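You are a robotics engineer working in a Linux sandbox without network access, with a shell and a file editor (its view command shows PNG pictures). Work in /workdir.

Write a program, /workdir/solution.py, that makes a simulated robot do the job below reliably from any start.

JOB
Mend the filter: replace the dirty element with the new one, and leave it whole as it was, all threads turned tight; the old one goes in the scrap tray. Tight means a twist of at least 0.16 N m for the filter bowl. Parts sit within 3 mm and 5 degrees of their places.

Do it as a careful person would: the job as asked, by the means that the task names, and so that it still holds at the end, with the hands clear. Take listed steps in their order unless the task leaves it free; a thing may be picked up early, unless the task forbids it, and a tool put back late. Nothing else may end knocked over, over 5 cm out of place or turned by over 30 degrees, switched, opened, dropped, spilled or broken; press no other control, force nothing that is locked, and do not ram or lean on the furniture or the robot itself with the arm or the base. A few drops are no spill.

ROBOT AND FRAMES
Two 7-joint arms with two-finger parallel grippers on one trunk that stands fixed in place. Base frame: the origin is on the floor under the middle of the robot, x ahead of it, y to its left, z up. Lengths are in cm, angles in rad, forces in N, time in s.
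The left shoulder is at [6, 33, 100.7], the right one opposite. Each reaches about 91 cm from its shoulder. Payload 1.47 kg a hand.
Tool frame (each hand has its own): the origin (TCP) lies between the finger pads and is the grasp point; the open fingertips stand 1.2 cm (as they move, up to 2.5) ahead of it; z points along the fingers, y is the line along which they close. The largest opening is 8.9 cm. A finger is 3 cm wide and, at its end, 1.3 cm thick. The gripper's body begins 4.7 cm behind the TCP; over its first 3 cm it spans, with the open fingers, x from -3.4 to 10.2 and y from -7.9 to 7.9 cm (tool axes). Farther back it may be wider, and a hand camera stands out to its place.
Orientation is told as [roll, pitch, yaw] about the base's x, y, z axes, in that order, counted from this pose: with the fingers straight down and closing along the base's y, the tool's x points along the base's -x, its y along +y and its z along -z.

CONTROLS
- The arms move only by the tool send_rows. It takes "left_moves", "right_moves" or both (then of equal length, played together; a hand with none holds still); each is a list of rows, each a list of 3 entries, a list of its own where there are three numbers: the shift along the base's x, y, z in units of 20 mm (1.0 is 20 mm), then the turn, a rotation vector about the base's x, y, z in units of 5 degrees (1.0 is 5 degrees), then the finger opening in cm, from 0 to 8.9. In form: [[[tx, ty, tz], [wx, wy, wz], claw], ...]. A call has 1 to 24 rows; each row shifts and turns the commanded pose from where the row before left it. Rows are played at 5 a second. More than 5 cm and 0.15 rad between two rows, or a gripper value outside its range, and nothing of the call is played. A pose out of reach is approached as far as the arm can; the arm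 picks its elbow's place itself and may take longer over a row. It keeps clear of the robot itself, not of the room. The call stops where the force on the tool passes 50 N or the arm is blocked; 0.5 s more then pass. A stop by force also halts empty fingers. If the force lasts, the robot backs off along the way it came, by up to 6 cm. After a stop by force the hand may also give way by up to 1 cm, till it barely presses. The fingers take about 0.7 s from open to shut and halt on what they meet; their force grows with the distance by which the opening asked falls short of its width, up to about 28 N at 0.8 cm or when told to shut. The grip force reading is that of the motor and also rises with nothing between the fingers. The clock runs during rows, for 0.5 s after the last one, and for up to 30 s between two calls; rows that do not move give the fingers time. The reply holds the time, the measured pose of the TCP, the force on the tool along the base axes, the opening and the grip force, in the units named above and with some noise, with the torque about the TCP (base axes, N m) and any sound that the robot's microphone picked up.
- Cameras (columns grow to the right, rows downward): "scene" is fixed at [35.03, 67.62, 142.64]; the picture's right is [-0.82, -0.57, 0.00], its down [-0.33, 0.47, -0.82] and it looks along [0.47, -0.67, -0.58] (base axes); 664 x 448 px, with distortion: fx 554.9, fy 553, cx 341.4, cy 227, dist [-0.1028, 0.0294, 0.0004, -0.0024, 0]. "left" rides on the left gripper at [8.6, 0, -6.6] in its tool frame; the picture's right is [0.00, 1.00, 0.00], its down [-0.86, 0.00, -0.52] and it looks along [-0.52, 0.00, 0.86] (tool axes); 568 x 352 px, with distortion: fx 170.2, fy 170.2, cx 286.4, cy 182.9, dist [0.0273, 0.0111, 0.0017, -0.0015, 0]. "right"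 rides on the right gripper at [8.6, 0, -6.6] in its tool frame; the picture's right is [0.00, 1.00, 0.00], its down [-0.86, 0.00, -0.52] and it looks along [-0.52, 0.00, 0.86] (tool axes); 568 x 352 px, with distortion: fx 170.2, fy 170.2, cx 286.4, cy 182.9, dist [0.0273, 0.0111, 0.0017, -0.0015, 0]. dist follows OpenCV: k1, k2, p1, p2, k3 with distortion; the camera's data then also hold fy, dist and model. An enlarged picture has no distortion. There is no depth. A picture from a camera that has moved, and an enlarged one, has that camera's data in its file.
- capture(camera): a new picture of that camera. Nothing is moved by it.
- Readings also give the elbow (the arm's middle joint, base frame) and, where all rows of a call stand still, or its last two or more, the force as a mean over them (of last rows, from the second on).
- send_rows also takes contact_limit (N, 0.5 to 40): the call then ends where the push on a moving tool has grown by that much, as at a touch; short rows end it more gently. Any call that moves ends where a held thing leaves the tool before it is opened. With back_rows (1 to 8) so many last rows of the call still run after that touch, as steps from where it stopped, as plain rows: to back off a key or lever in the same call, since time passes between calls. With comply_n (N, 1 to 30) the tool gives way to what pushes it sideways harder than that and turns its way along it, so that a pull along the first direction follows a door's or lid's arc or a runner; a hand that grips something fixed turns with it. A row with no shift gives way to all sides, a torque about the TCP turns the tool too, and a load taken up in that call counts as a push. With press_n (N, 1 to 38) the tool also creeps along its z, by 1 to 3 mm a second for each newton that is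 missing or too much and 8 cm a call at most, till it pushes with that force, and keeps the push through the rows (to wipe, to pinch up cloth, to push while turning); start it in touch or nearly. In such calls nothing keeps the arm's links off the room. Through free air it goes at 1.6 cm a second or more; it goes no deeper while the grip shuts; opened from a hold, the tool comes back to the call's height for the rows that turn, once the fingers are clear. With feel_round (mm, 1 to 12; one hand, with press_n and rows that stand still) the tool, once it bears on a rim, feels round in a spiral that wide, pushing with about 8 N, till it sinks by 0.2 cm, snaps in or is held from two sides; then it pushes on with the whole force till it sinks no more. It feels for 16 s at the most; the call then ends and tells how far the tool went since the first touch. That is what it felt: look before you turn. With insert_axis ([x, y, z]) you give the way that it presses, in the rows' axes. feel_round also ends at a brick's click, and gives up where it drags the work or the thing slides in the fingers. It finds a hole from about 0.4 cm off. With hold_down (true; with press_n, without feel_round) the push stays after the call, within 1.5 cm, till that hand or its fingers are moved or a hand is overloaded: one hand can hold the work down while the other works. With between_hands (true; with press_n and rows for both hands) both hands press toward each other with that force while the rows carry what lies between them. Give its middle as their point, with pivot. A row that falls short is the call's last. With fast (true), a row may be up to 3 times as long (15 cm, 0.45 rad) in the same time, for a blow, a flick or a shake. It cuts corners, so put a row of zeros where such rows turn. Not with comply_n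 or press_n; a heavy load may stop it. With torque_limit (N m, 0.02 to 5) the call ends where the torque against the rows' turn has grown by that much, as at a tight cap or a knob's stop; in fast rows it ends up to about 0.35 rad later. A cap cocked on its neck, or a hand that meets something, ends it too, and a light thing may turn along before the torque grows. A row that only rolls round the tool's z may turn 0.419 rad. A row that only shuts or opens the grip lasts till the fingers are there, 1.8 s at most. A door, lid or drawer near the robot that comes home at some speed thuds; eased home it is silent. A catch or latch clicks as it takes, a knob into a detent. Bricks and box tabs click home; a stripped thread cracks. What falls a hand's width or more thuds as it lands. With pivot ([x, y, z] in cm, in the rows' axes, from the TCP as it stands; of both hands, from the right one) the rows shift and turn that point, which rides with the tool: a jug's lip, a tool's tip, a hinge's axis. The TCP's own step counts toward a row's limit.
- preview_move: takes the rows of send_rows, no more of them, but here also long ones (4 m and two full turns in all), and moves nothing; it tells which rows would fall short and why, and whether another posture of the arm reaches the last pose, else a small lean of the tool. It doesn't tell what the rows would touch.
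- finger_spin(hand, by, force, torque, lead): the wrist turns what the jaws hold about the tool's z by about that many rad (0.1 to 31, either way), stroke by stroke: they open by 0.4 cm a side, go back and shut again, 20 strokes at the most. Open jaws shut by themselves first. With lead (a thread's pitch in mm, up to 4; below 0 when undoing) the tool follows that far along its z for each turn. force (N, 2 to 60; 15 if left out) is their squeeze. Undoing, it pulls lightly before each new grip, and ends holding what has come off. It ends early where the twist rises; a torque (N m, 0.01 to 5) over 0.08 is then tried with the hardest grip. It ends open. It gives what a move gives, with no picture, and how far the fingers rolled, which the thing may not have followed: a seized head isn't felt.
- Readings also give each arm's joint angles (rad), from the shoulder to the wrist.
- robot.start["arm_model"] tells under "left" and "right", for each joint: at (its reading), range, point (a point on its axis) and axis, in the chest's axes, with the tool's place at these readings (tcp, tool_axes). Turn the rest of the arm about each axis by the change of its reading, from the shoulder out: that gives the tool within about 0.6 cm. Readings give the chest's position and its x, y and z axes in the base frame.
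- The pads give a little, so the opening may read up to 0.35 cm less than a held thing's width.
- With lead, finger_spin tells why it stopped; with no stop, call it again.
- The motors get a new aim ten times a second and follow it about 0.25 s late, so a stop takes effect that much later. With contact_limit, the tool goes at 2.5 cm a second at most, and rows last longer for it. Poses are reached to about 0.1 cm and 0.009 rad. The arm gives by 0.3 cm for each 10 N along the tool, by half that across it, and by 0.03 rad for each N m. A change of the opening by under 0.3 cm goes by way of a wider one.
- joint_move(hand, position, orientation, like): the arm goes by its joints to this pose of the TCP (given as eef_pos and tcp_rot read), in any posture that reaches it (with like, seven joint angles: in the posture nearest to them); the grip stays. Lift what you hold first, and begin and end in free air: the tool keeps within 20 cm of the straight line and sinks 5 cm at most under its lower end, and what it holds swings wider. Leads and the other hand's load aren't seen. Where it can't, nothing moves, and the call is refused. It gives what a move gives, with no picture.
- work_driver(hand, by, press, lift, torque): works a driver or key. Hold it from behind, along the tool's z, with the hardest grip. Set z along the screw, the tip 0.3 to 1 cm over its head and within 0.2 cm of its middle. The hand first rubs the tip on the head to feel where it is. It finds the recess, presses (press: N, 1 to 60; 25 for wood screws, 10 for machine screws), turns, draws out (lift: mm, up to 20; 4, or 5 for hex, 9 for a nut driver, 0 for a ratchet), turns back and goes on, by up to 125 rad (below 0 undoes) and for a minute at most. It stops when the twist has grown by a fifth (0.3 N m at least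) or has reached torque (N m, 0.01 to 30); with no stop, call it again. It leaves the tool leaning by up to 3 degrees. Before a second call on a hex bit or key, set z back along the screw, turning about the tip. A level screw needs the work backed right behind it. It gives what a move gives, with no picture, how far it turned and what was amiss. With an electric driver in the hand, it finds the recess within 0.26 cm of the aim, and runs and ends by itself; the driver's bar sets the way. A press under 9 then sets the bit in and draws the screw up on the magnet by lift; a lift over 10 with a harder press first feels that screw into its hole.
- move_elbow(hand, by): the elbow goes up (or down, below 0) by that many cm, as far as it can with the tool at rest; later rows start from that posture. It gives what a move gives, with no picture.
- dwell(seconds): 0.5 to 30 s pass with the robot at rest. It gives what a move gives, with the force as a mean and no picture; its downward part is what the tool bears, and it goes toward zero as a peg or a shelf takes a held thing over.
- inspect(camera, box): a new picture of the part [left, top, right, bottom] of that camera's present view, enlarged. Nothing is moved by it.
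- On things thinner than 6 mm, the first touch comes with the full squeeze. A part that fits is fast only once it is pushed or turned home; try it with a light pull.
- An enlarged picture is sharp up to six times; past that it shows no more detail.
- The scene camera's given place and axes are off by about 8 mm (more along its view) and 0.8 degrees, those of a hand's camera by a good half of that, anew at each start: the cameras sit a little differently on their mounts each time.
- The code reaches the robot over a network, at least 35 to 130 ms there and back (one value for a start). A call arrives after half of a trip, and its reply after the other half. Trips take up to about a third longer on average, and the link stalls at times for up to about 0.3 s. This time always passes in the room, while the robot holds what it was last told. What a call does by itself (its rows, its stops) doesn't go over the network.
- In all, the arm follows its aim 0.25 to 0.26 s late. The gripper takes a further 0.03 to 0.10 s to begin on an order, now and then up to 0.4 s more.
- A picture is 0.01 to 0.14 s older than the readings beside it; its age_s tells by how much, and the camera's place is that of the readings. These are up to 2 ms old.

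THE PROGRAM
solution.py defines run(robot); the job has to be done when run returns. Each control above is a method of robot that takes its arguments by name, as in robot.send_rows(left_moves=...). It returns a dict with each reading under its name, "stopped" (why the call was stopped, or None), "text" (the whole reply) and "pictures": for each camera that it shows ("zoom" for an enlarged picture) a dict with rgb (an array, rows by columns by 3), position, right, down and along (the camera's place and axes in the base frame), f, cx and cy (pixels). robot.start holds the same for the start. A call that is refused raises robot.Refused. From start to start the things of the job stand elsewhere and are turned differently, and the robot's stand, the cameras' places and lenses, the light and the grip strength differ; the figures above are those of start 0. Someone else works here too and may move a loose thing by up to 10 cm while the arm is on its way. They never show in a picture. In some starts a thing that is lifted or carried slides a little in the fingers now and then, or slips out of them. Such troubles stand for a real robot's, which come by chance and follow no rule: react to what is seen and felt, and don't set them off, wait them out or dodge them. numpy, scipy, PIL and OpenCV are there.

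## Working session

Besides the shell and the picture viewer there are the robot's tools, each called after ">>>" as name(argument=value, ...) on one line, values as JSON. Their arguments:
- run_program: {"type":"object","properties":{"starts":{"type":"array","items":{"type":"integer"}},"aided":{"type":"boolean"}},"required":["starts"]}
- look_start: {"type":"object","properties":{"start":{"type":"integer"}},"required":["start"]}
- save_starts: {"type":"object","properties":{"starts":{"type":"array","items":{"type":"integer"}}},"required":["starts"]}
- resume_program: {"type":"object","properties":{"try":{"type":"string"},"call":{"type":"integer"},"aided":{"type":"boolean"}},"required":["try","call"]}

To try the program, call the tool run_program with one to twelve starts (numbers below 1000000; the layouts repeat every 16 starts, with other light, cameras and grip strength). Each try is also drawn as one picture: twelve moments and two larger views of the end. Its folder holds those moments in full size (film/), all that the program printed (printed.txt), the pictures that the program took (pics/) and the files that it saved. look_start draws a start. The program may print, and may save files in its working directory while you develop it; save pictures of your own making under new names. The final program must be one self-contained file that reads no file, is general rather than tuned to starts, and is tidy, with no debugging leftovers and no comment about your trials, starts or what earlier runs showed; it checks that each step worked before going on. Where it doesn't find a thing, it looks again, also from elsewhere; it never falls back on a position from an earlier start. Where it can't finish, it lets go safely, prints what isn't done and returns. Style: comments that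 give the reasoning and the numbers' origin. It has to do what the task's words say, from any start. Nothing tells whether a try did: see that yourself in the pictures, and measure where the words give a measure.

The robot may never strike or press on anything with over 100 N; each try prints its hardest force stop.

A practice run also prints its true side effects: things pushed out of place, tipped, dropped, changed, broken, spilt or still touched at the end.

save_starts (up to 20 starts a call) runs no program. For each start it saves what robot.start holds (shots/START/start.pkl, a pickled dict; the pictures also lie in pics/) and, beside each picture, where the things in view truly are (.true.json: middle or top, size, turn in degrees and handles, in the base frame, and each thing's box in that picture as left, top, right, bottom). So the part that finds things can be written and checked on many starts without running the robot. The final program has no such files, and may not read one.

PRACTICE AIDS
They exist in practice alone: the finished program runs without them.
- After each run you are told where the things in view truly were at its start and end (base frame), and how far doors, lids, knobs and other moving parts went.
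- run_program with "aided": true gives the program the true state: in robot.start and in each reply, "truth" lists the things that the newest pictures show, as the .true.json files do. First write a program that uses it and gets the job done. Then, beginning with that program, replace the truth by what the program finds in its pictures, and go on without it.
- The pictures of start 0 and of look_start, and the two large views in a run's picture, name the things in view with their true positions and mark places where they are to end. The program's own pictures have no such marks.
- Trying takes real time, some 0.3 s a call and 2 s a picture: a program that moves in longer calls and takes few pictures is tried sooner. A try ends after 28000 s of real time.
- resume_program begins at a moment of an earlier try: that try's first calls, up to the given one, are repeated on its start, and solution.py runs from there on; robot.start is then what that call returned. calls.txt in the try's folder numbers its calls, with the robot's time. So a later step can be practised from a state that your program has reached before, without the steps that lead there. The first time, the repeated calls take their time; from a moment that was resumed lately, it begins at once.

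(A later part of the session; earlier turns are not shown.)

```bash
cd /workdir && sed -n 1,520p solution.py
```

```text
"""Replace the element of a vacuum filter.

The bowl is unscrewed and stood on the bench, the dirty element goes into the
scrap tray, the new one onto the spigot, and the bowl is screwed on again.
Every part is found with the hand cameras by fitting its outline, is looked at
again just before it is touched, and is set down by touch.

Lengths are in cm, angles in rad, forces in N and twists in N m; all are in the
base frame unless said otherwise.
"""
import itertools
import math
from collections import namedtuple

import cv2
import numpy as np
from scipy import ndimage
from scipy.spatial.transform import Rotation

UP = np.array([0.0, 0.0, 1.0])
TURN = 2 * math.pi
ALL_ROUND = np.radians(np.arange(0, 360, 15))


class Failed(Exception):
    """A step cannot be finished."""


class Upset(Exception):
    """A part has left the fingers or a move was stopped: look again and go on from there."""


# ---------------------------------------------------------------------------
# Geometry
# ---------------------------------------------------------------------------

def norm(v):
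    return np.linalg.norm(v, axis=-1)


def unit(v):
    return v / np.maximum(norm(v), 1e-9)[..., None]


def dot(a, b):
    return np.sum(a * b, axis=-1)


def apart(a, b):
    """Horizontal distance."""
    return norm((a - b)[..., :2])


def level(angle):
    """The horizontal unit vector with this bearing."""
    return np.stack([np.cos(angle), np.sin(angle), np.zeros_like(angle)], -1)


def bearing(v):
    return math.atan2(v[1], v[0])


def wrap(angle, period=TURN):
    return (angle + period / 2) % period - period / 2


def at_height(p, z):
    return np.array([p[0], p[1], z])


def rotation(vector):
    return Rotation.from_rotvec(vector).as_matrix()


def swing(a, b):
    """The shortest rotation vector that turns direction a into direction b."""
    normal = np.cross(a, b + [1e-7, 0, 0])
    return unit(normal) * math.atan2(norm(normal), dot(a, b))


def grid(*ranges):
    """All combinations of the values, one to a row."""
    return np.stack(np.meshgrid(*ranges, indexing="ij"), -1).reshape(-1, len(ranges))


def around(reach, step):
    count = round(reach / step)
    return np.arange(-count, count + 1) * step


class Frame(namedtuple("Frame", "origin axes")):
    """A pose. A part's origin is the middle of its foot and its z points to its top."""

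    @property
    def z(self):
        return self.axes[:, 2]

    @property
    def yaw(self):
        return bearing(self.axes[:, 0])

    def place(self, points):
        return self.origin + np.asarray(points) @ self.axes.T

    def __matmul__(self, inner):
        return Frame(self.place(inner.origin), self.axes @ inner.axes)

    def inverse(self):
        return Frame(-self.origin @ self.axes, self.axes.T)

    def shifted(self, by):
        return Frame(self.origin + by, self.axes)

    def turned(self, vector, pivot=None):
        pivot = self.origin if pivot is None else pivot
        turn = rotation(vector)
        return Frame(pivot + turn @ (self.origin - pivot), turn @ self.axes)

    def moved_to(self, origin, z):
        return Frame(origin, rotation(swing(self.z, z)) @ self.axes)


def upright(foot, yaw=0.0):
    return Frame(foot, rotation(UP * yaw))


Box = namedtuple("Box", "frame low high")


def distance(points, boxes):
    """From each point to the nearest box; below zero inside one."""
    nearest = np.full(points.shape[:-1], np.inf)
    for frame, low, high in boxes:
        local = (points - frame.origin) @ frame.axes
        out = np.maximum(low - local, local - high)
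        nearest = np.minimum(nearest, norm(np.maximum(out, 0)) + np.minimum(out.max(-1), 0))
    return nearest


def fill(low, high, step=2.0):
    """Points all through a box, its corners among them."""
    return grid(*[np.linspace(a, b, math.ceil(abs(b - a) / step) + 1) for a, b in zip(low, high)])


# ---------------------------------------------------------------------------
# The things of the job; their sizes were measured in enlarged pictures
# ---------------------------------------------------------------------------

# Each part is a cylinder with two coloured bands, and is known by their four rims. A rim has
# a height over the foot, a radius, and the side (+1 is up) on which its band lies; an outer
# rim also bounds an end face.
Rim = namedtuple("Rim", "height radius side outer")
# holds: how far over the foot the TCP may grip it, the usual place first.
Shape = namedtuple("Shape", "name length radius colour rims holds")

BOWL = Shape("bowl", 9.0, 2.7, "black",
             (Rim(0.04, 2.74, 1, True), Rim(1.5, 2.6, -1, False),
              Rim(6.54, 2.62, 1, False), Rim(7.2, 2.69, -1, True)), (5.1, 3.7, 2.2, 0.8))
CAPS = (Rim(0.0, 1.55, 1, True), Rim(0.42, 1.45, -1, False),
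        Rim(4.5, 1.54, 1, False), Rim(4.87, 1.54, -1, True))
NEW = Shape("new element", 5.0, 1.55, "bright blue", CAPS, (3.3, 4.2, 5.2, 5.9))
OLD = Shape("dirty element", 5.0, 1.55, "dull blue", CAPS, NEW.holds)

# The step in a colour's layer (see View.layer) that makes a clear edge: about a third of
# that between a band and the grey bench.
EDGE = {"black": 0.35, "bright blue": 0.18, "dull blue": 0.08}

BOWL_SEAT = 4.5     # the tight bowl's foot, over the bench
BOSS_TOP = 5.5      # the brass boss, on which an element stands
SPIGOT_TOP = 7.1
PITCH = 0.2         # of the bowl's thread
THREAD_TURNS = 3
TRAY_SIZE = np.array([14.0, 11.0])
TRAY_RIM = 3.5
TRAY_FLOOR = 0.4

# The fixed machine as boxes (low corner, high corner). The origin is on the bench under the
# filter's axis, and x points from there squarely at the motor.
MACHINE = np.array([
    [(-4.0, -6.0, 0), (4.0, 6.0, 0.5)],             # the filter's plate
    [(-3.3, -4.0, 0), (3.3, 4.0, BOWL_SEAT)],       # its head
    [(-1.0, -7.0, 0), (1.0, 5.5, 3.6)],             # its ports
    [(-2.2, -2.2, 0), (2.2, 2.2, BOSS_TOP)],
    [(-0.7, -0.7, 0), (0.7, 0.7, SPIGOT_TOP)],
    [(-0.7, -10.0, 0), (1.1, -7.0, 3.4)],           # the hose, a quarter circle
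    [(0.2, -12.0, 0), (2.7, -10.0, 3.4)],
    [(2.0, -13.8, 0), (8.0, -11.8, 3.4)],
    [(7.0, -20.0, 0), (17.0, 7.0, 0.5)],            # the pump's plate
    [(7.7, -17.2, 0), (16.3, 5.3, 9.5)],            # motor and pump
    [(10.5, -16.5, 0), (13.8, -10.3, 16.4)],        # gauge
    [(20.0, -80.0, 0), (60.0, 80.0, 27.0)],         # the card stands behind the pump: keep out
])
MOTOR = np.array([12.0, -2.0, 4.8])                 # the middle of the blue motor


# ---------------------------------------------------------------------------
# Seeing
# ---------------------------------------------------------------------------

# The share of an outline that has to lie on edges: where the part is expected, and elsewhere.
# The card's print and the bench's edge can give up to a half by chance.
FOUND, FOUND_ANEW = 0.5, 0.63


def finger_boxes(opening):
    """The fingers and their links as (low, high) corners in the tool frame."""
    # The tips swing forward as they shut, from 1.2 to 2.5 cm ahead of the TCP.
    tip = 2.5 - 1.3 * (opening / 8.9) ** 2
    gap = opening / 2
    one = np.array([[(-1.5, gap, -2.5), (1.5, gap + 1.3, tip)],
                    [(-1.8, gap + 0.3, -7.0), (1.8, gap + 3.3, -1.2)]])
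    return np.concatenate([one, one * (1, -1, 1)])


class View:
    """A hand camera's picture, with the camera's place corrected by the hand's calibration."""

    def __init__(self, picture, hand):
        self.picture, self.hand = picture, hand
        self.tool, self.opening = hand.tool, hand.width
        self.told = Frame(np.array(picture["position"], float),
                          np.array([picture[k] for k in ("right", "down", "along")], float).T)
        self.layers = {}

    @property
    def camera(self):
        return self.told @ self.hand.mount

    def project(self, points):
        """Column and row of each point."""
        pic, camera = self.picture, self.camera
        local = (points - camera.origin) @ camera.axes
        depth = np.maximum(local[..., 2], 1e-3)
        x, y = np.clip(local[..., 0] / depth, -3, 3), np.clip(local[..., 1] / depth, -3, 3)
        if "dist" in pic:
            k1, k2, p1, p2, k3 = pic["dist"]
            r2 = x * x + y * y
            gain = 1 + r2 * (k1 + r2 * (k2 + r2 * k3))
            x, y = (x * gain + 2 * p1 * x * y + p2 * (r2 + 2 * x * x),
                    y * gain + 2 * p2 * x * y + p1 * (r2 + 2 * y * y))
        return pic["f"] * x + pic["cx"], pic.get("fy", pic["f"]) * y + pic["cy"]

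    def pixel(self, point):
        """The size of a pixel at that point."""
        return max(dot(point - self.camera.origin, self.camera.z), 1.0) / self.picture["f"]

    def layer(self, colour):
        """How much each pixel has of the colour, as ratios, which the light hardly changes."""
        if colour not in self.layers:
            smooth = cv2.GaussianBlur(self.picture["rgb"].astype(np.float32), (0, 0), 0.7)
            r, g, b = smooth.transpose(2, 0, 1)
            # The added 15 and 30 keep the grain of dark pixels down.
            if colour == "black":
                self.layers[colour] = -np.log((r + g + b) / 3 + 15)
            elif colour == "red":
                self.layers[colour] = (r - (g + b) / 2) / (r + (g + b) / 2 + 30)
            else:
                self.layers[colour] = (b - r) / (b + r + 30)
        return self.layers[colour]

    def sample(self, image, points):
        column, row = self.project(points)
        return ndimage.map_coordinates(image, [row, column], order=1, cval=np.nan)

    def sees(self, points):
        """Which points are in the picture and not behind the gripper."""
        column, row = self.project(points)
        rows, columns = self.picture["rgb"].shape[:2]
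        seen = (column > 2) & (column < columns - 3) & (row > 2) & (row < rows - 3)
        eye = self.tool.inverse().place(self.camera.origin)
        ray = self.tool.inverse().place(points) - eye + 1e-9
        for low, high in [*finger_boxes(self.opening), ((-3.4, -8, -12), (3.4, 8, -4.7))]:
            a, b = (low - eye) / ray, (high - eye) / ray
            enter, leave = np.minimum(a, b).max(-1), np.maximum(a, b).min(-1)
            seen &= (enter > leave) | (enter > 1) | (leave < 0)
        return seen


def outline(shape, foot, axis, eye, count):
    """Points on the edges of a part's bands as seen from the eye, for one pose or many.

    Also gives, for each, the direction across the edge into the band, and whether it shows.
    """
    foot, axis = foot[..., None, :], axis[..., None, :]
    above = dot(eye - foot, axis)
    aside = eye - foot - above[..., None] * axis + 1e-6
    toward = unit(aside)
    across = np.cross(axis, toward)
    # The wall shows as far round as the line of sight grazes it. Nearly end on it is a sliver,
    # in which the rims cannot be told apart.
    graze = np.arccos(np.minimum(1, shape.radius / norm(aside)))
    wall = graze > 0.75
    spread = np.linspace(-1, 1, count)
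    points, normals, shown = [], [], []
    for rim in shape.rims:
        # Of an end that faces the eye the far half is an edge; of other rims the near half.
        face = rim.outer & ((above - rim.height) * rim.side < 0)
        angle = np.where(face, math.pi + spread * (math.pi - graze), spread * graze * 0.85)
        radial = np.cos(angle)[..., None] * toward + np.sin(angle)[..., None] * across
        point = foot + rim.height * axis + rim.radius * radial
        normal = unit(np.cross(np.cross(axis, radial), point - eye))
        points.append(point)
        normals.append(normal * np.sign(dot(normal, rim.side * axis - rim.outer * radial))[..., None])
        shown.append(np.broadcast_to(face | wall, angle.shape))
    flanks = np.repeat([-1, 1], count // 8)
    share = np.tile(np.linspace(0, 1, count // 8 + 2)[1:-1], 2)[:, None]
    for low, high in (shape.rims[:2], shape.rims[2:]):
        angle = graze * flanks
        radial = np.cos(angle)[..., None] * toward + np.sin(angle)[..., None] * across
        height = low.height + share * (high.height - low.height)
        points.append(foot + height * axis + max(low.radius, high.radius) * radial)
        normals.append(-radial)
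        shown.append(np.broadcast_to(wall, angle.shape))
    return np.concatenate(points, -2), np.concatenate(normals, -2), np.concatenate(shown, -1)


def contrast(view, shape, feet, axes, offset):
    """For many poses, how well the picture steps into the part's colour along their outline."""
    layer, scores = view.layer(shape.colour), []
    for first in range(0, len(feet), 4000):
        batch = slice(first, first + 4000)
        points, normals, shown = outline(shape, feet[batch], axes[batch], view.camera.origin, 9)
        step = view.sample(layer, points + offset * normals) - view.sample(layer, points - offset * normals)
        step = np.nan_to_num(np.tanh(step / EDGE[shape.colour])) * shown
        # A lone ring, seen end on, is weaker evidence than a whole outline.
        scores.append(step.sum(-1) / np.maximum(shown.sum(-1), 18))
    return np.concatenate(scores)


def edges(view, shape, pose, reach):
    """Search across the outline for the picture's edges.

    Gives the outline's points in sight, their normals, and how far along these an edge lies
    (nan where there is none).
    """
    points, normals, shown = outline(shape, pose.origin, pose.z, view.camera.origin, 32)
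    shown = shown & view.sees(points)
    points, normals = points[shown], normals[shown]
    step = view.pixel(middle(shape, pose)) / 2
    steps = around(max(reach, 3 * step) + 4 * step, step)
    profile = view.sample(view.layer(shape.colour), points[:, None] + steps[:, None] * normals[:, None])
    rise = np.nan_to_num(profile[:, 8:] - profile[:, :-8]) / EDGE[shape.colour]
    steps = steps[4:-4]
    # Take the nearest strong rise, and place it by its centre of weight.
    peak = np.argmax(np.tanh(rise / 3) * np.exp(-0.5 * (steps / steps[-1]) ** 2), axis=1)
    near = np.abs(np.arange(len(steps)) - peak[:, None]) <= 4
    strength = (rise * near).max(1, initial=0)
    weight = np.maximum(rise - 0.5 * strength[:, None], 0) * near + 1e-9
    shift = (weight * steps).sum(1) / weight.sum(1)
    return points, normals, np.where(strength > 0.5, shift, np.nan)


def middle(shape, pose):
    return pose.origin + pose.z * shape.length / 2


def play(shift, turn=(0, 0, 0), axes=np.eye(3)):
    """How far a pose may be off: likely shifts along and turns about the axes, as six twists."""
    return np.diag([*shift, *turn]) @ np.kron(np.eye(2), axes.T)


def fit(views, shape, pose, free, calibrate=False):
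    """Move a part's pose, within its play, until its outline lies on the edges in the views.

    With calibrate, the camera's place on the hand is fitted too. Gives the pose and the share
    of the outline that lies on an edge.
    """
    hand = views[0].hand
    # A hand camera is off by about 0.5 cm and 0.008 rad.
    loose = play((0.5,) * 3, (0.008,) * 3) * calibrate
    # Unknowns, each in units of its likely size: 6 of the part, 6 of the camera, and 1 for
    # blur, which makes all bands look wider or narrower (by some 0.03 cm).
    total = np.zeros(13)
    for reach in (0.4, 0.25, 0.15, 0.1, 0.1):
        slopes, shifts = [], []
        for view in views:
            points, normals, shift = edges(view, shape, pose, reach)
            eye, axes = view.camera
            by_part = np.hstack([normals, np.cross(points - middle(shape, pose), normals)])
            by_camera = -np.hstack([normals @ axes, np.cross(points - eye, normals) @ axes])
            slopes.append(np.hstack([by_part @ free.T, by_camera @ loose, np.full((len(shift), 1), 0.03)]))
            shifts.append(shift)
        slopes, shifts = np.concatenate(slopes), np.concatenate(shifts)
        found = ~np.isnan(shifts)
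        slopes, shifts = slopes[found], shifts[found]
        change = np.zeros(13)
        total[12] = 0
        for _ in range(5):
            # Stray edges count for little. Neighbours err alike, so each counts as 0.15 cm off.
            weight = 1 / (1 + ((shifts - slopes @ change) / (reach / 3)) ** 2) / 0.15 ** 2
            change = np.linalg.solve(slopes.T @ (slopes * weight[:, None]) + np.eye(13),
                                     slopes.T @ (weight * shifts) - total)
        total += change
        twist, correction = change[:6] @ free, change[6:12] @ loose
        pose = pose.turned(twist[3:], middle(shape, pose)).shifted(twist[:3])
        hand.mount = hand.mount @ Frame(correction[:3], rotation(correction[3:]))
    close = np.abs(shifts - slopes @ change) < max(0.06, views[0].pixel(middle(shape, pose)))
    return pose, close.sum() / max(len(found), 40)


def align(view, shape, pose, free):
    """The pose within the play whose outline has the most contrast: a start for fit."""
    scatter = np.random.default_rng(0).uniform(-1, 1, (3000, 6)) @ free
    # All over the play at first, and then ever closer round the best so far.
    for spread, offset in ((1.3, 0.25), (0.5, 0.15), (0.2, 0.15)):
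        axes = Rotation.from_rotvec(spread * scatter[:, 3:]).apply(pose.z)
        feet = middle(shape, pose) + spread * scatter[:, :3] - axes * shape.length / 2
        best = np.argmax(contrast(view, shape, feet, axes, offset))
        pose = pose.moved_to(feet[best], axes[best])
    return pose


def has_colour(view, shape, pose):
    """Whether the bands in that pose have this part's colour, which alone tells the elements apart.

    In the blue layer the new one's caps read 0.4 to 0.55, the dirty one's and the bowl's bands
    -0.1 to 0.25, and the red tray, on whose rims an outline may happen to fit, under -0.4.
    """
    points, normals, shown = outline(shape, pose.origin, pose.z, view.camera.origin, 32)
    within = (points + 0.15 * normals)[shown & view.sees(points)]
    blue = np.nanmedian(view.sample(view.layer("bright blue"), within))
    return blue > 0.3 if shape is NEW else -0.2 < blue < 0.35


def candidates(view, shape, middles, axes, count):
    """The best few poses with one of these middles and one of these axes, no two near each other."""
    middles = middles[view.sees(middles)]
    if not len(middles):
        return
    middles, axes = np.repeat(middles, len(axes), 0), np.tile(axes, (len(middles), 1))
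    feet = middles - axes * shape.length / 2
    scores = contrast(view, shape, feet, axes, 0.3)
    for _ in range(count):
        best = np.argmax(scores)
        if scores[best] < 0.25:
            return
        yield upright(feet[best]).moved_to(feet[best], axes[best])
        scores[apart(middles, middles[best]) < shape.radius] = 0


def turned_to_fin(view, pose):
    """The standing bowl's pose, turned the shorter way so that its x runs along the fin on its top.

    From above, the fin's long edges are the strongest straight lines on the cap.
    """
    top = pose.origin + UP * (BOWL.length - 0.4)
    if unit(view.camera.origin - top)[2] < 0.6:
        return pose
    angles = np.radians(np.arange(0, 180, 0.5))[:, None, None]
    along = around(1.6, 0.1)[:, None] * level(angles)
    across = around(1.3, 0.05)[:, None, None] * level(angles + TURN / 4)
    steps = np.diff(view.sample(view.layer("black"), top + along + across).mean(2), axis=1)
    fin = angles.ravel()[np.argmax(np.nan_to_num(steps ** 2).sum(1))]
    return pose.turned(UP * wrap(fin - pose.yaw, math.pi))


def filled_hull(points, size):
    """A picture of that size that is 1 within the hull of the points (column, row) and else 0."""
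    image = np.zeros(size, np.float32)
    if len(points):
        cv2.fillConvexPoly(image, cv2.convexHull(np.array(points, np.int32)), 1.0)
    return image


def largest_piece(mask):
    labels, _ = ndimage.label(mask)
    return mask & (labels == np.argmax(np.bincount(labels[mask], minlength=1)))


def red_patch(view):
    """The largest red patch, filled out to its hull: the tray with its label and contents."""
    red = (view.layer("red") > 0.25).astype(np.uint8)
    contours, _ = cv2.findContours(red, cv2.RETR_EXTERNAL, cv2.CHAIN_APPROX_SIMPLE)
    # A finger may cut the tray in two, so all pieces of some size count.
    least = max([60] + [cv2.contourArea(c) / 8 for c in contours])
    return filled_hull([point for c in contours if cv2.contourArea(c) >= least for point in c], red.shape)


def tray_in(view, benches):
    """The tray's pose, or None. Of several heights of the bench, the one that fits best is taken.

    A spot belongs to the tray if both the bench there and the rim over it fall into the red
    patch. At the right height these spots make a rectangle of the tray's size.
    """
    patch = red_patch(view)
    # The walls slope a little, so the floor is smaller than the rim.
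    widened = ndimage.maximum_filter(patch, 5)
    spots = view.tool.origin * (1, 1, 0) + grid(around(40, 0.4), around(56, 0.4), [0])
    best, least = None, 1.5
    for bench in benches:
        inside = spots[view.sample(patch, spots + (bench + TRAY_RIM) * UP) > 0.5]
        inside = inside[view.sample(widened, inside + bench * UP) > 0.5]
        if len(inside) < 100:
            continue
        centre, size, degrees = cv2.minAreaRect(inside[:, :2].astype(np.float32))
        misfit = norm(np.sort(size)[::-1] - TRAY_SIZE)
        if misfit < least:
            yaw = math.radians(degrees + (90 if size[0] < size[1] else 0))
            best, least = upright(at_height(centre, bench), yaw), misfit
    if best and len(benches) > 1:
        # A tray that is partly out of sight looks smaller, and would give a wrong height.
        x, y = TRAY_SIZE / 2 + 1
        if not view.sees(best.place(grid((-x, x), (-y, y), (0, TRAY_RIM)))).all():
            return None
    return best


# ---------------------------------------------------------------------------
# Moving
# ---------------------------------------------------------------------------

OPEN = 8.9
FINGERS_DOWN = np.diag([-1.0, 1.0, -1.0])
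CAMERA = np.array([8.6, 0.0, -6.6])     # in the tool frame
# From the arm model: the wrist joint lies 24.7 cm behind the TCP and 7.6 cm off the tool's
# axis, and at most 64.9 cm from the shoulder; 0.4 cm of that is kept in reserve.
WRIST_BACK, WRIST_ASIDE, ARM_LENGTH = 24.7, 7.6, 64.5
# A hand's twist is its yaw counted from the arm's heading. The last joint ends near twists of
# 0 and a full turn, where the camera is on the robot's side.
LEAST_TWIST = 0.4
```

```bash
cd /workdir && sed -n 520,1060p solution.py
```

```text
LEAST_TWIST = 0.4
ELBOW_UP = [0, -0.3, 0, 2, 0, 1.4, LEAST_TWIST - math.pi]      # joint angles; the rolling joints are centred

Load = namedtuple("Load", "shape pose")     # what a hand holds, in its tool frame


def hand_points(*openings):
    """Points all through the hand in its tool frame: fingers, body, camera and wrist."""
    boxes = [((-3.4, -6.0, -8.0), (3.4, 6.0, -4.7)),
             ((3.4, -5.0, -8.0), (10.2, 5.0, -4.7)),
             ((-4.5, -4.5, -28.0), (4.5, 4.5, -10.0))]
    points = [fill(low, high, 2.5) for low, high in boxes]
    points += [fill(low, high, 1.5) for opening in openings for low, high in finger_boxes(opening)]
    return np.concatenate(points)


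def part_box(shape, pose):
    r = shape.radius
    return Box(pose, np.array([-r, -r, 0]), np.array([r, r, shape.length]))


def part_points(shape, pose):
    """Points round the part's wall."""
    angle, height = grid(ALL_ROUND[::2], np.linspace(0, shape.length, 5)).T
    return pose.place(shape.radius * level(angle) + height[:, None] * UP)


class Hand:
    """One arm with its gripper and camera."""

    def __init__(self, robot, side):
        self.robot, self.side = robot, side
        self.shoulder = np.add(robot.start["arm_model"][side]["point"][0], robot.start["chest position"])
        self.mount = upright(np.zeros(3))   # the camera's true place, in the frame that is told
        self.opening, self.load = OPEN, None
        # Of the two twists that have the camera looking away from the robot, the one at which
        # an elbow that stands out to the side leaves the last joint more travel.
        self.plain = LEAST_TWIST if side == "left" else TURN - LEAST_TWIST
        self.read(robot.start)
        self.aim = self.tool                # the commanded pose, from which rows count

    def read(self, reply):
        value = {name: np.array(reply[f"{self.side}_{name}"], float)
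                 for name in ("eef_pos", "tcp_rot", "grip_width", "torque", "joint angles")}
        turn = Rotation.from_euler("xyz", value["tcp_rot"]).as_matrix()
        self.tool = Frame(value["eef_pos"], turn @ FINGERS_DOWN)
        self.width, self.torque = float(value["grip_width"]), value["torque"]
        first, _, _, elbow, forearm, wrist, self.last_joint = value["joint angles"]
        # Where a lean straightens the wrist, the arm swings its elbow round or turns its forearm
        # over, and those joints run toward their ends at 3.05 rad.
        self.cramped = max(abs(first), abs(forearm)) > 2.0
        # With the arm nearly straight and the wrist bent backward, its offset shortens the reach.
        self.offset = WRIST_ASIDE if elbow < 1.0 and wrist < -0.5 else -WRIST_ASIDE

    # Poses

    def heading(self, point):
        return bearing(point - self.shoulder)

    def pose(self, point, twist, lean=0.0):
        """The fingers down, or leaning so far that they point away from the shoulder."""
        heading = self.heading(point)
        flat = Frame(point, rotation(UP * (heading + twist)) @ FINGERS_DOWN)
        return flat.turned(lean * np.cross(-UP, level(heading)))

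    def twist(self, tool=None):
        tool = tool or self.aim
        flat = tool.turned(swing(tool.z, -UP))
        return (bearing(-flat.axes[:, 0]) - self.heading(tool.origin)) % TURN

    def rest_pose(self, twist):
        """Ahead of its own shoulder, out of the other arm's way."""
        return self.pose(self.shoulder + (36, 0, 5), twist)

    def overreach(self, tool):
        wrist = tool.origin - WRIST_BACK * tool.z - self.shoulder
        aside = norm(np.cross(wrist, tool.z))
        return math.hypot(dot(wrist, tool.z), aside + self.offset) - ARM_LENGTH

    def reaches(self, tool):
        # A sideways lean takes up some of the last joint's travel.
        sideways = abs(np.cross(tool.z, level(self.heading(tool.origin)))[2])
        least = LEAST_TWIST - 0.1 + 0.6 * sideways
        # Two wrists with their cameras need 18 cm; the other one rests opposite this hand's place.
        gap = apart(tool.origin - WRIST_BACK * tool.z, self.rest_pose(0).origin * (1, -1, 1))
        return self.overreach(tool) < 0 and least < self.twist(tool) < TURN - least and gap > 18

    def within_reach(self, tool):
        """The pose, leaned as far as the reach asks about the foot of what is held."""
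        pivot = tool.place(self.load.pose.origin) if self.load else tool.origin
        hinge = unit(np.cross(tool.z, tool.origin - self.shoulder))
        for _ in range(4):
            tool = tool.turned(hinge * np.clip(self.overreach(tool) / WRIST_BACK, 0, 0.25), pivot)
        return tool

    def way(self, start, goal, step):
        """Poses along a straight line, with the wrist turning the way that its travel allows."""
        twists = np.array([self.twist(start), self.twist(goal)])
        leans = np.array([swing(-UP, start.z), swing(-UP, goal.z)])
        turn = abs(twists[1] - twists[0]) + norm(leans[1] - leans[0])
        count = max(1, math.ceil(norm(goal.origin - start.origin) / step), math.ceil(turn / 0.14))
        poses = []
        for share in np.arange(1, count + 1) / count:
            mix = np.array([1 - share, share])
            flat = self.pose(mix @ [start.origin, goal.origin], mix @ twists)
            poses.append(self.within_reach(flat.turned(mix @ leans)))
        return poses

    # Moves

    def unfold(self):
        """Go to rest with the elbow up, the posture that leaves the joints the most travel."""
        rest = self.rest_pose(self.plain)
        angles = Rotation.from_matrix(rest.axes @ FINGERS_DOWN).as_euler("xyz")
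        try:
            self.read(self.robot.joint_move(hand=self.side, position=rest.origin.tolist(),
                                            orientation=angles.tolist(), like=ELBOW_UP))
            self.aim = rest
        except self.robot.Refused:
            self.move(rest)

    def send(self, poses, most_turn=0.145, **options):
        """Go through the poses, a row each; True if a stop that the options ask for ended that."""
        rows = []
        for pose in poses:
            shift = pose.origin - self.aim.origin
            turn = Rotation.from_matrix(pose.axes @ self.aim.axes.T).as_rotvec()
            # A row may take 5 cm and 0.15 rad, and counts in units of 2 cm and 5 degrees.
            count = max(1, math.ceil(norm(shift) / 4.8), math.ceil(norm(turn) / most_turn))
            row = [(shift / 2 / count).tolist(), (np.degrees(turn) / 5 / count).tolist(), self.opening]
            rows += count * [row]
            self.aim = pose
        for first in range(0, len(rows), 24):
            reply = self.robot.send_rows(**{f"{self.side}_moves": rows[first:first + 24]}, **options)
            self.read(reply)
            if reply["stopped"]:
                break
        miss = self.aim.inverse() @ self.tool
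        short = norm(miss.origin) > 1.5 or Rotation.from_matrix(miss.axes).magnitude() > 0.08
        ended = reply["stopped"] or "press_n" in options
        # Friction in the joints leaves the tool up to 0.3 cm off; more means that the aim has changed.
        if ended or short or norm(miss.origin) > 0.5:
            self.aim = self.tool
        if self.load and not self.holds():
            raise Upset(f"the {self.load.shape.name} has left the fingers")
        if (ended and not options) or (short and not ended):
            raise Upset(f"the {self.side} hand did not get where it was sent")
        return bool(reply["stopped"])

    def move(self, *goals):
        """Through free air to the goals in turn: at 20 cm/s, or 12 cm/s with a load."""
        poses = []
        for goal in goals:
            last = poses[-1] if poses else self.aim
            if norm(goal.origin - last.origin) + norm((goal.axes - last.axes).ravel()) > 0.005:
                # The arm follows a row late, and would cut a corner without a still row there.
                poses += poses[-1:] + self.way(last, goal, 2.4 if self.load else 4.0)
        if poses:
            self.send(poses)

    def probe(self, rise, limit=4, step=0.5):
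        """Straight up or down, until the push grows by the limit; True if it did."""
        return self.send(self.way(self.aim, self.aim.shifted(UP * rise), step), contact_limit=limit)

    def rise_clear(self):
        """Up by 8 cm; a last joint that has come to its end at 3.05 rad is turned back on the way."""
        relief = self.last_joint / 4 if abs(self.last_joint) > 2.95 else 0.0
        goal = self.aim.shifted(UP * 8).turned(self.aim.z * relief)
        self.send(self.way(self.aim, goal, 1.0), contact_limit=12)

    def creep_to(self, goal):
        """Go to the pose, and take out what the joints' friction leaves of the way."""
        self.move(goal)
        for _ in range(3):
            error = goal.origin - self.tool.origin
            if norm(error * (1, 1, 0.4)) < 0.1:
                break
            self.send([self.aim.shifted(error)] * 3)

    def roll(self, angle, rise=0.0, step=0.28, **options):
        """Turn about the vertical through the TCP; True if it was stopped."""
        count = math.ceil(abs(angle) / step)
        shares = np.arange(1, count + 1) / count
        poses = [self.aim.turned(UP * angle * share).shifted(UP * rise * share) for share in shares]
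        # A row that only rolls may turn 0.419 rad.
        return self.send(poses, most_turn=0.4, **options)

    def set_fingers(self, opening):
        self.opening, self.load = min(opening, OPEN), None
        self.send([self.aim] * 3)

    def grip(self, shape):
        """Shut the fingers; True if they hold something of the part's width."""
        self.set_fingers(0.0)
        # The pads give by up to 0.35 cm.
        return -0.6 < self.width - 2 * shape.radius < 0.4

    def holds(self):
        return self.width > 2 * self.load.shape.radius - 1

    def take_on(self, shape, pose):
        """Note the part as held; the fingers have centred and squared it between them as they shut."""
        held = self.tool.inverse() @ pose
        self.load = Load(shape, held.moved_to(held.origin * (1, 0, 1), unit(held.z * (1, 0, 1))))

    # Pictures

    def look(self):
        # The arm swings on for a moment after a move, and a picture is older than its pose.
        self.read(self.robot.dwell(seconds=0.5))
        return View(self.robot.capture(camera=self.side)["pictures"][self.side], self)

    def enlarge(self, wide, shape, pose):
        """An enlarged picture of the part of the wide one that has the pose in it, or None."""
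        centre = middle(shape, pose)
        if not wide.sees(centre):
            return None
        points = part_points(shape, pose)
        spots = np.array(wide.project(points + 1.5 * unit(points - centre)))
        low = np.maximum(spots.min(1), 0).astype(int).tolist()
        high = np.minimum(spots.max(1) + 1, wide.picture["rgb"].shape[1::-1]).astype(int).tolist()
        return View(self.robot.inspect(camera=self.side, box=low + high)["pictures"]["zoom"], self)

    def check_load(self):
        """Measure how the part sits in the fingers, in which it may have slid; True if that worked."""
        shape, held = self.load
        wide = self.look()
        # The pads keep it centred and square, and its weight draws it downward.
        free = play((0.06, 0.06, 1.2), (0.005, 0.005, 0))
        for slid in (0, 2, 4):
            pose = (self.tool @ held).shifted(-UP * slid)
            if view := self.enlarge(wide, shape, pose):
                pose, share = fit([view], shape, align(view, shape, pose, free), free)
                if share > (FOUND_ANEW if slid else FOUND):
                    self.load = Load(shape, self.tool.inverse() @ pose)
                    return True
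        return False


# ---------------------------------------------------------------------------
# What stands where, and which ways are free
# ---------------------------------------------------------------------------

# Where a part is to go: the point under it; from how high to feel the way down; what it costs to
# lay the part down there, not stand it up; how far short of the point it may touch and yet rest
# safely; the most lean of the hand; how deep the part sinks into its seat, if that is one; and
# its yaw, if that matters. A part that seems up to 2.5 cm short has slid in the fingers, as
# anything that could lie under it is over 3 cm high.
Goal = namedtuple("Goal", "point hover lying slack lean entry yaw", defaults=(np.inf, 2.5, 1.15, 0.0, None))

# Leans of the hand: none for a plain grip from above, small ones to gain reach, and large ones to
# stand a lying part up.
LEANS = (0.0, 0.15, -0.15, 0.3, -0.3, 0.45, -0.45, 0.6, -0.6, 0.8, -0.8, 1.05, -1.05)
DRAG = 4.8      # a part that rolls under the fingertips goes half as far, and stays under their 3 cm


def stands(pose):
    return pose.z[2] > 0.9


def on_end(pose):
    return abs(pose.z[2]) > 0.9


def same_place(shape, a, b, within):
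    return apart(middle(shape, a), middle(shape, b)) < within and dot(a.z, b.z) > 0.97


def directions(shape, slants):
    """Axes for the part at these angles over the level, with all bearings."""
    # An element is the same from both ends.
    bearings = level(ALL_ROUND if shape is BOWL else ALL_ROUND[:12])
    return np.concatenate([math.cos(slant) * bearings + math.sin(slant) * UP for slant in slants])


class Bench:
    """What has been seen of the bench and the things on it."""

    def __init__(self, tray):
        self.tray = tray
        self.height = tray.origin[2]
        self.machine = None     # its frame, once the filter and the motor are found
        self.spots = None       # a square of points round the filter, 1 cm apart, ...
        self.room = None        # ... how far each is from anything that is not bare bench ...
        self.inside = None      # ... and how far within the bench's edge
        self.parts = {}         # the last known pose of each part

    def map(self, views):
        """Place the machine by the bowl on it and the motor behind it, and note the bare bench."""
        foot = self.parts[BOWL].origin - BOWL_SEAT * UP
        self.height = foot[2]
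        self.tray = tray_in(views[-1], [self.height]) or self.tray
        side = around(45, 1.0)
        self.spots = foot + grid(side, side, [0]).reshape(len(side), -1, 3)
        near = apart(self.spots, foot) < 17.5
        bare, blue = np.zeros((2, *near.shape), bool)
        for view in views:
            seen = view.sees(self.spots)
            layers = [view.layer(colour) for colour in ("bright blue", "red", "black")]
            colours = np.stack([view.sample(layer, self.spots) for layer in layers], -1)
            # Most of what is seen near the filter is bench; shadows may halve its brightness.
            bare |= seen & np.all(np.abs(colours - np.median(colours[seen & near], 0)) < (0.1, 0.1, 0.7), -1)
            blue |= view.sample(view.layer("bright blue"), self.spots + MOTOR[2] * UP) > 0.35
        self.room = ndimage.distance_transform_edt(bare)
        top = ndimage.binary_dilation(largest_piece(self.room > 2), iterations=2)
        self.inside = ndimage.distance_transform_edt(filled_hull(np.argwhere(top.T), top.shape))
        # The floor is blue too, but lies farther from the filter than the motor.
        motor = self.spots[largest_piece(blue & near)]
        if not len(motor):
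            raise Failed("the pump was not found")
        self.machine = upright(foot, bearing(motor.mean(0) - foot) - bearing(MOTOR))

    def inland(self, points):
        """How far within the bench's edge the points are; beyond the map it is taken to run on."""
        x, y, _ = np.moveaxis(points - self.spots[0, 0], -1, 0)
        return ndimage.map_coordinates(self.inside, [x, y], order=0, mode="nearest")

    def seat(self, shape):
        """Where the part's foot is when it is home on the filter."""
        return self.machine.origin + UP * (BOWL_SEAT if shape is BOWL else BOSS_TOP)

    def on_filter(self, pose):
        return self.machine is not None and stands(pose) and apart(pose.origin, self.machine.origin) < 1.0

    def in_tray(self, point):
        return np.all(np.abs(self.tray.inverse().place(point)[:2]) < TRAY_SIZE / 2 - 1.0)

    def loose(self, but):
        """The other parts that are on the bench."""
        return [shape for shape, pose in self.parts.items()
                if not (shape is but or self.in_tray(middle(shape, pose)) or self.on_filter(pose))]

    def floor(self, point):
        return self.height + TRAY_FLOOR * self.in_tray(point)

    def gap_round(self, shape, pose):
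        """How far a part in this pose is from everything else."""
        return distance(part_points(shape, pose), self.obstacles(shape)).min()

    def resting(self, shape, pose):
        """How a part would rest that is about in this pose, and the play that this leaves."""
        if self.on_filter(pose):
            return pose.moved_to(self.seat(shape), UP), play((0.1, 0.1, 0.6), (0.02, 0.02, 0))
        if self.machine is None:
            # Only the bowl is sought so early, and the heights are still rough.
            return pose, play((1, 1, 1.5))
        if on_end(pose):
            axis, height, free = unit(pose.z * UP), shape.length / 2, play((1, 1, 0.15))
        else:
            axis, height, free = unit(pose.z * (1, 1, 0)), shape.radius, play((0.7, 0.7, 0.25), (0, 0, 0.2))
        centre = middle(shape, pose)
        flat = pose.moved_to(at_height(centre, self.floor(centre) + height) - axis * shape.length / 2, axis)
        raised = norm(pose.origin - flat.origin) > 0.7
        if self.gap_round(shape, flat) < (1.5 if raised else -0.2):
            # It has no room on the bench, or is off it next to something: it is propped up on that.
            return pose, play((0.9, 0.9, 0.9), (0.2, 0.2, 0.2))
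        return flat, free

    def has_room(self, shape, pose):
        """Whether the part could be there, with leeway for errors and for the boxes' corners."""
        if self.machine is None or self.on_filter(pose):
            return True
        points = part_points(shape, pose)
        return points[:, 2].min() > self.height - 0.8 and distance(points, self.fixtures()).min() > -1.3

    def guesses(self, view, shape):
        """Where the part may be in the picture, the likeliest places first."""
        def points(reach, step, heights):
            below = at_height(view.camera.origin, self.height)
            return below + grid(around(reach, step), around(reach, step), heights)

        if shape in self.parts:
            yield self.parts[shape]
        if self.machine is None:
            yield from candidates(view, shape, points(40, 0.5, [BOWL_SEAT + shape.length / 2]), [UP], 4)
            return
        standing = self.vacant(points(32, 0.4, [shape.length / 2]))
        yield from candidates(view, shape, standing, [UP], 3)
        if not any(self.on_filter(pose) for other, pose in self.parts.items()
                   if other is not shape and shape is not BOWL):
            yield upright(self.seat(shape))
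        lying = self.vacant(points(26, 0.6, [shape.radius]))
        yield from candidates(view, shape, lying, directions(shape, [0]), 4)
        if shape is BOWL:
            yield from candidates(view, shape, standing, [-UP], 2)
            askew = self.machine.origin + grid(around(3, 0.5), around(3, 0.5), [9.5, 10.5, 11.5])
            yield from candidates(view, shape, askew, directions(shape, [0.8, 1.05, 1.3]), 2)
        else:
            # An element may rest on the machine. The bowl's black bands would not show there.
            propped = points(15, 0.6, np.array([2.8, 5.0, 6.8]))
            propped = propped[np.abs(distance(propped, self.obstacles(shape)) - 1.2) < 1.6]
            yield from candidates(view, shape, propped, directions(shape, around(1.2, 0.3)), 6)

    def vacant(self, points):
        """Those of the points that are over the bench and not within the machine or the tray's wall."""
        return points[(self.inland(points) > 0) & (distance(points, self.fixtures()) > 0.3)]

    def obstacles(self, but=None):
        return self.fixtures() + [part_box(*part) for part in self.parts.items() if part[0] is not but]

    def fixtures(self):
        boxes = [Box(self.machine, low, high) for low, high in MACHINE if self.machine is not None]
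        x, y = TRAY_SIZE / 2
        for low, high in (((-x, y - 0.8), (x, y)), ((-x, -y), (x, 0.8 - y)),
                          ((x - 0.8, -y), (x, y)), ((-x, -y), (0.8 - x, y))):
            boxes.append(Box(self.tray, np.array([*low, 0]), np.array([*high, TRAY_RIM])))
        return boxes

    def clearance(self, tools, points, but=None):
        """For each pose of the tool, how near these points of it come to anything."""
        placed = np.array([tool.place(points) for tool in tools])
        # The bench's height is well known, so a small gap over it is as good as a wide one.
        over_bench = 4 * (placed[..., 2] - self.height)
        return np.minimum(distance(placed, self.obstacles(but)), over_bench).min(1)

    def free_spot(self, shape):
        """A goal on the bare bench, near the filter and the robot, with room for the hand.

        It is also well away from the edge, over which a part that slips might roll.
        """
        room = np.minimum(self.room, distance(self.spots + 0.4 * UP, self.obstacles(shape)))
        room = np.minimum(room, apart(self.spots, self.tray.origin) - norm(TRAY_SIZE) / 2)
        for other, pose in self.parts.items():
            if other is not shape:
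                room = np.minimum(room, apart(self.spots, middle(other, pose)) - 5)
        # Beyond 6.5 cm of room and 13 cm from the edge, more is no gain.
        score = (np.minimum(room, 6.5) + 0.5 * np.minimum(self.inside, 13)
                 - 0.2 * apart(self.spots, self.machine.origin) - 0.1 * norm(self.spots[..., :2]))
        score[room < shape.radius + 2.5] = -np.inf
        if score.max() == -np.inf:
            raise Failed("there is no free spot on the bench")
        # Feel the way down from over an element's height, in case one has been moved there.
        # Laying the part down costs more than any way of standing it up.
        return Goal(self.spots.reshape(-1, 3)[np.argmax(score)], NEW.length + 1.0, lying=8.0)

    def in_scrap(self):
        return Goal(self.tray.origin + UP * TRAY_FLOOR, TRAY_RIM + 1.5, lying=1.0)

    def note_taken(self, point):
        """Something unseen stands there."""
        self.room = np.minimum(self.room, apart(self.spots, point) - 5)

    def costs(self, hand, tools, shape, liked, openings=None):
        """How awkward each pose is for gripping or letting go of the part; inf if it is unfit.

        Of poses that are otherwise alike, those near the liked twist are better.
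        """
        cost = np.full(len(tools), np.inf)
        fit_for = [k for k, tool in enumerate(tools) if hand.reaches(tool)]
        if fit_for:
            points = hand_points(*openings or (opening_for(shape), 2 * shape.radius))
            for k, gap in zip(fit_for, self.clearance([tools[k] for k in fit_for], points, shape)):
                if gap > 0.2:
                    cost[k] = (2 * norm(swing(-UP, tools[k].z)) + 3 * max(0, 1 - gap / 1.8) ** 2
                               + 0.1 * max(0, hand.overreach(tools[k]) + 3)
                               + 0.03 * abs(hand.twist(tools[k]) - liked))
        return cost

    def best_put(self, hand, load, goal):
        """The cost and the tool's pose of the best way to set the load down at the goal."""
        tool = set_down(Frame(goal.point, FINGERS_DOWN), load, goal.point)
        pose = tool @ load.pose
        if norm(swing(-UP, tool.z)) > goal.lean:
            return np.inf, None
        yaws = wrap(ALL_ROUND)
        tools = [tool.turned(UP * ((goal.yaw or 0) + yaw - pose.yaw), goal.point) for yaw in yaws]
        cost = self.costs(hand, tools, load.shape, hand.twist())
        if goal.yaw is not None:
            # Half a turn round, the bowl's fin lies just the same.
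            cost += 3 * np.abs(wrap(yaws, math.pi)) + 0.3 * np.abs(yaws)
        if not stands(pose):
            cost += goal.lying
            if not self.in_tray(goal.point):
                for k in np.flatnonzero(cost < np.inf):
                    cost[k] += self.cost_to_stand(hand, load.shape, tools[k] @ load.pose)
        return cost.min(), tools[np.argmin(cost)] if cost.min() < np.inf else None

    def cost_to_stand(self, hand, shape, pose):
        """How awkward it is to grip a lying part from the side of its top, so as to stand it up.

        If that cannot be done, the part has to be turned first, which counts as 6.
        """
        tools = [tool for lean in (0.8, -0.8) for tool in self.grasps(shape, pose, lean, shape.holds[0])]
        from_top = [tool for tool in tools if dot(tool.z, pose.z) < 0]
        return self.costs(hand, from_top, shape, math.pi).min(initial=6)

    def best_grasp(self, hand, shape, goal):
        """The cost and the tool's pose of the best grip with which the hand can reach the goal.

        Also gives the part's pose, in which either end of an element may count as its foot.
        """
        pose = self.parts[shape]
        poses = [pose]
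        if not stands(pose) and shape is not BOWL:
            poses.append(pose.moved_to(pose.origin + shape.length * pose.z, -pose.z))
        # The bowl has to be turned to its yaw, so leave the wrist travel both ways.
        liked = math.pi if shape is BOWL else hand.twist()
        best = np.inf, None, None
        for pose, lean, hold in itertools.product(poses, LEANS, shape.holds):
            tools = self.grasps(shape, pose, lean, hold)
            cost = self.costs(hand, tools, shape, liked)
            # A deep hold leaves the part room to slide, and the camera has to see it before the grip.
            cost += [0.6 * max(0, 4 - between_pads(tool, shape, pose)) for tool in tools]
            cost += [2.0 * self.hides(shape, tool.place(CAMERA)) for tool in tools]
            for k in np.argsort(cost)[:2]:
                if cost[k] < best[0]:
                    total = cost[k] + self.best_put(hand, Load(shape, tools[k].inverse() @ pose), goal)[0]
                    if total < best[0]:
                        best = total, tools[k], pose
        return best

    def hides(self, shape, eye):
        """Whether anything stands between the eye and the part."""
        sight = np.linspace(eye, middle(shape, self.parts[shape]), 12)[:-2]
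        return distance(sight, self.obstacles(shape)).min() < 0.5

    def grasps(self, shape, pose, lean, hold):
        """Grips across the part's wall, with the fingers closing level and the hand at that lean."""
        if on_end(pose):
            closing = level(ALL_ROUND)
        else:
            closing = np.outer([1, -1], unit(np.cross(UP, pose.z)))
        tips = fill(*finger_boxes(2 * shape.radius)[0])
        tools = []
        for y in closing:
            z = rotation(y * lean) @ -UP
            tool = Frame(pose.origin + hold * pose.z, np.column_stack([np.cross(y, z), y, z]))
            # Rise until the shut fingertips would pass over one of the machine's plates.
            short = self.floor(tool.origin) + 0.8 - tool.place(tips)[:, 2].min()
            tool = tool.shifted(UP * max(short, 0))
            # The gripper's body begins 4.7 cm behind the TCP.
            rear = tool.inverse().place(part_points(shape, pose))[:, 2].min()
            if rear > -4.6 and between_pads(tool, shape, pose) > 1.2:
                tools.append(tool)
        return tools

    def best_drag(self, hand, shape):
        """The cost, the tool's pose and the shift with which shut fingertips best drag the part free."""
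        pose = self.parts[shape]
        centre, points = middle(shape, pose), part_points(shape, pose)
        ways = level(ALL_ROUND[::2])
```

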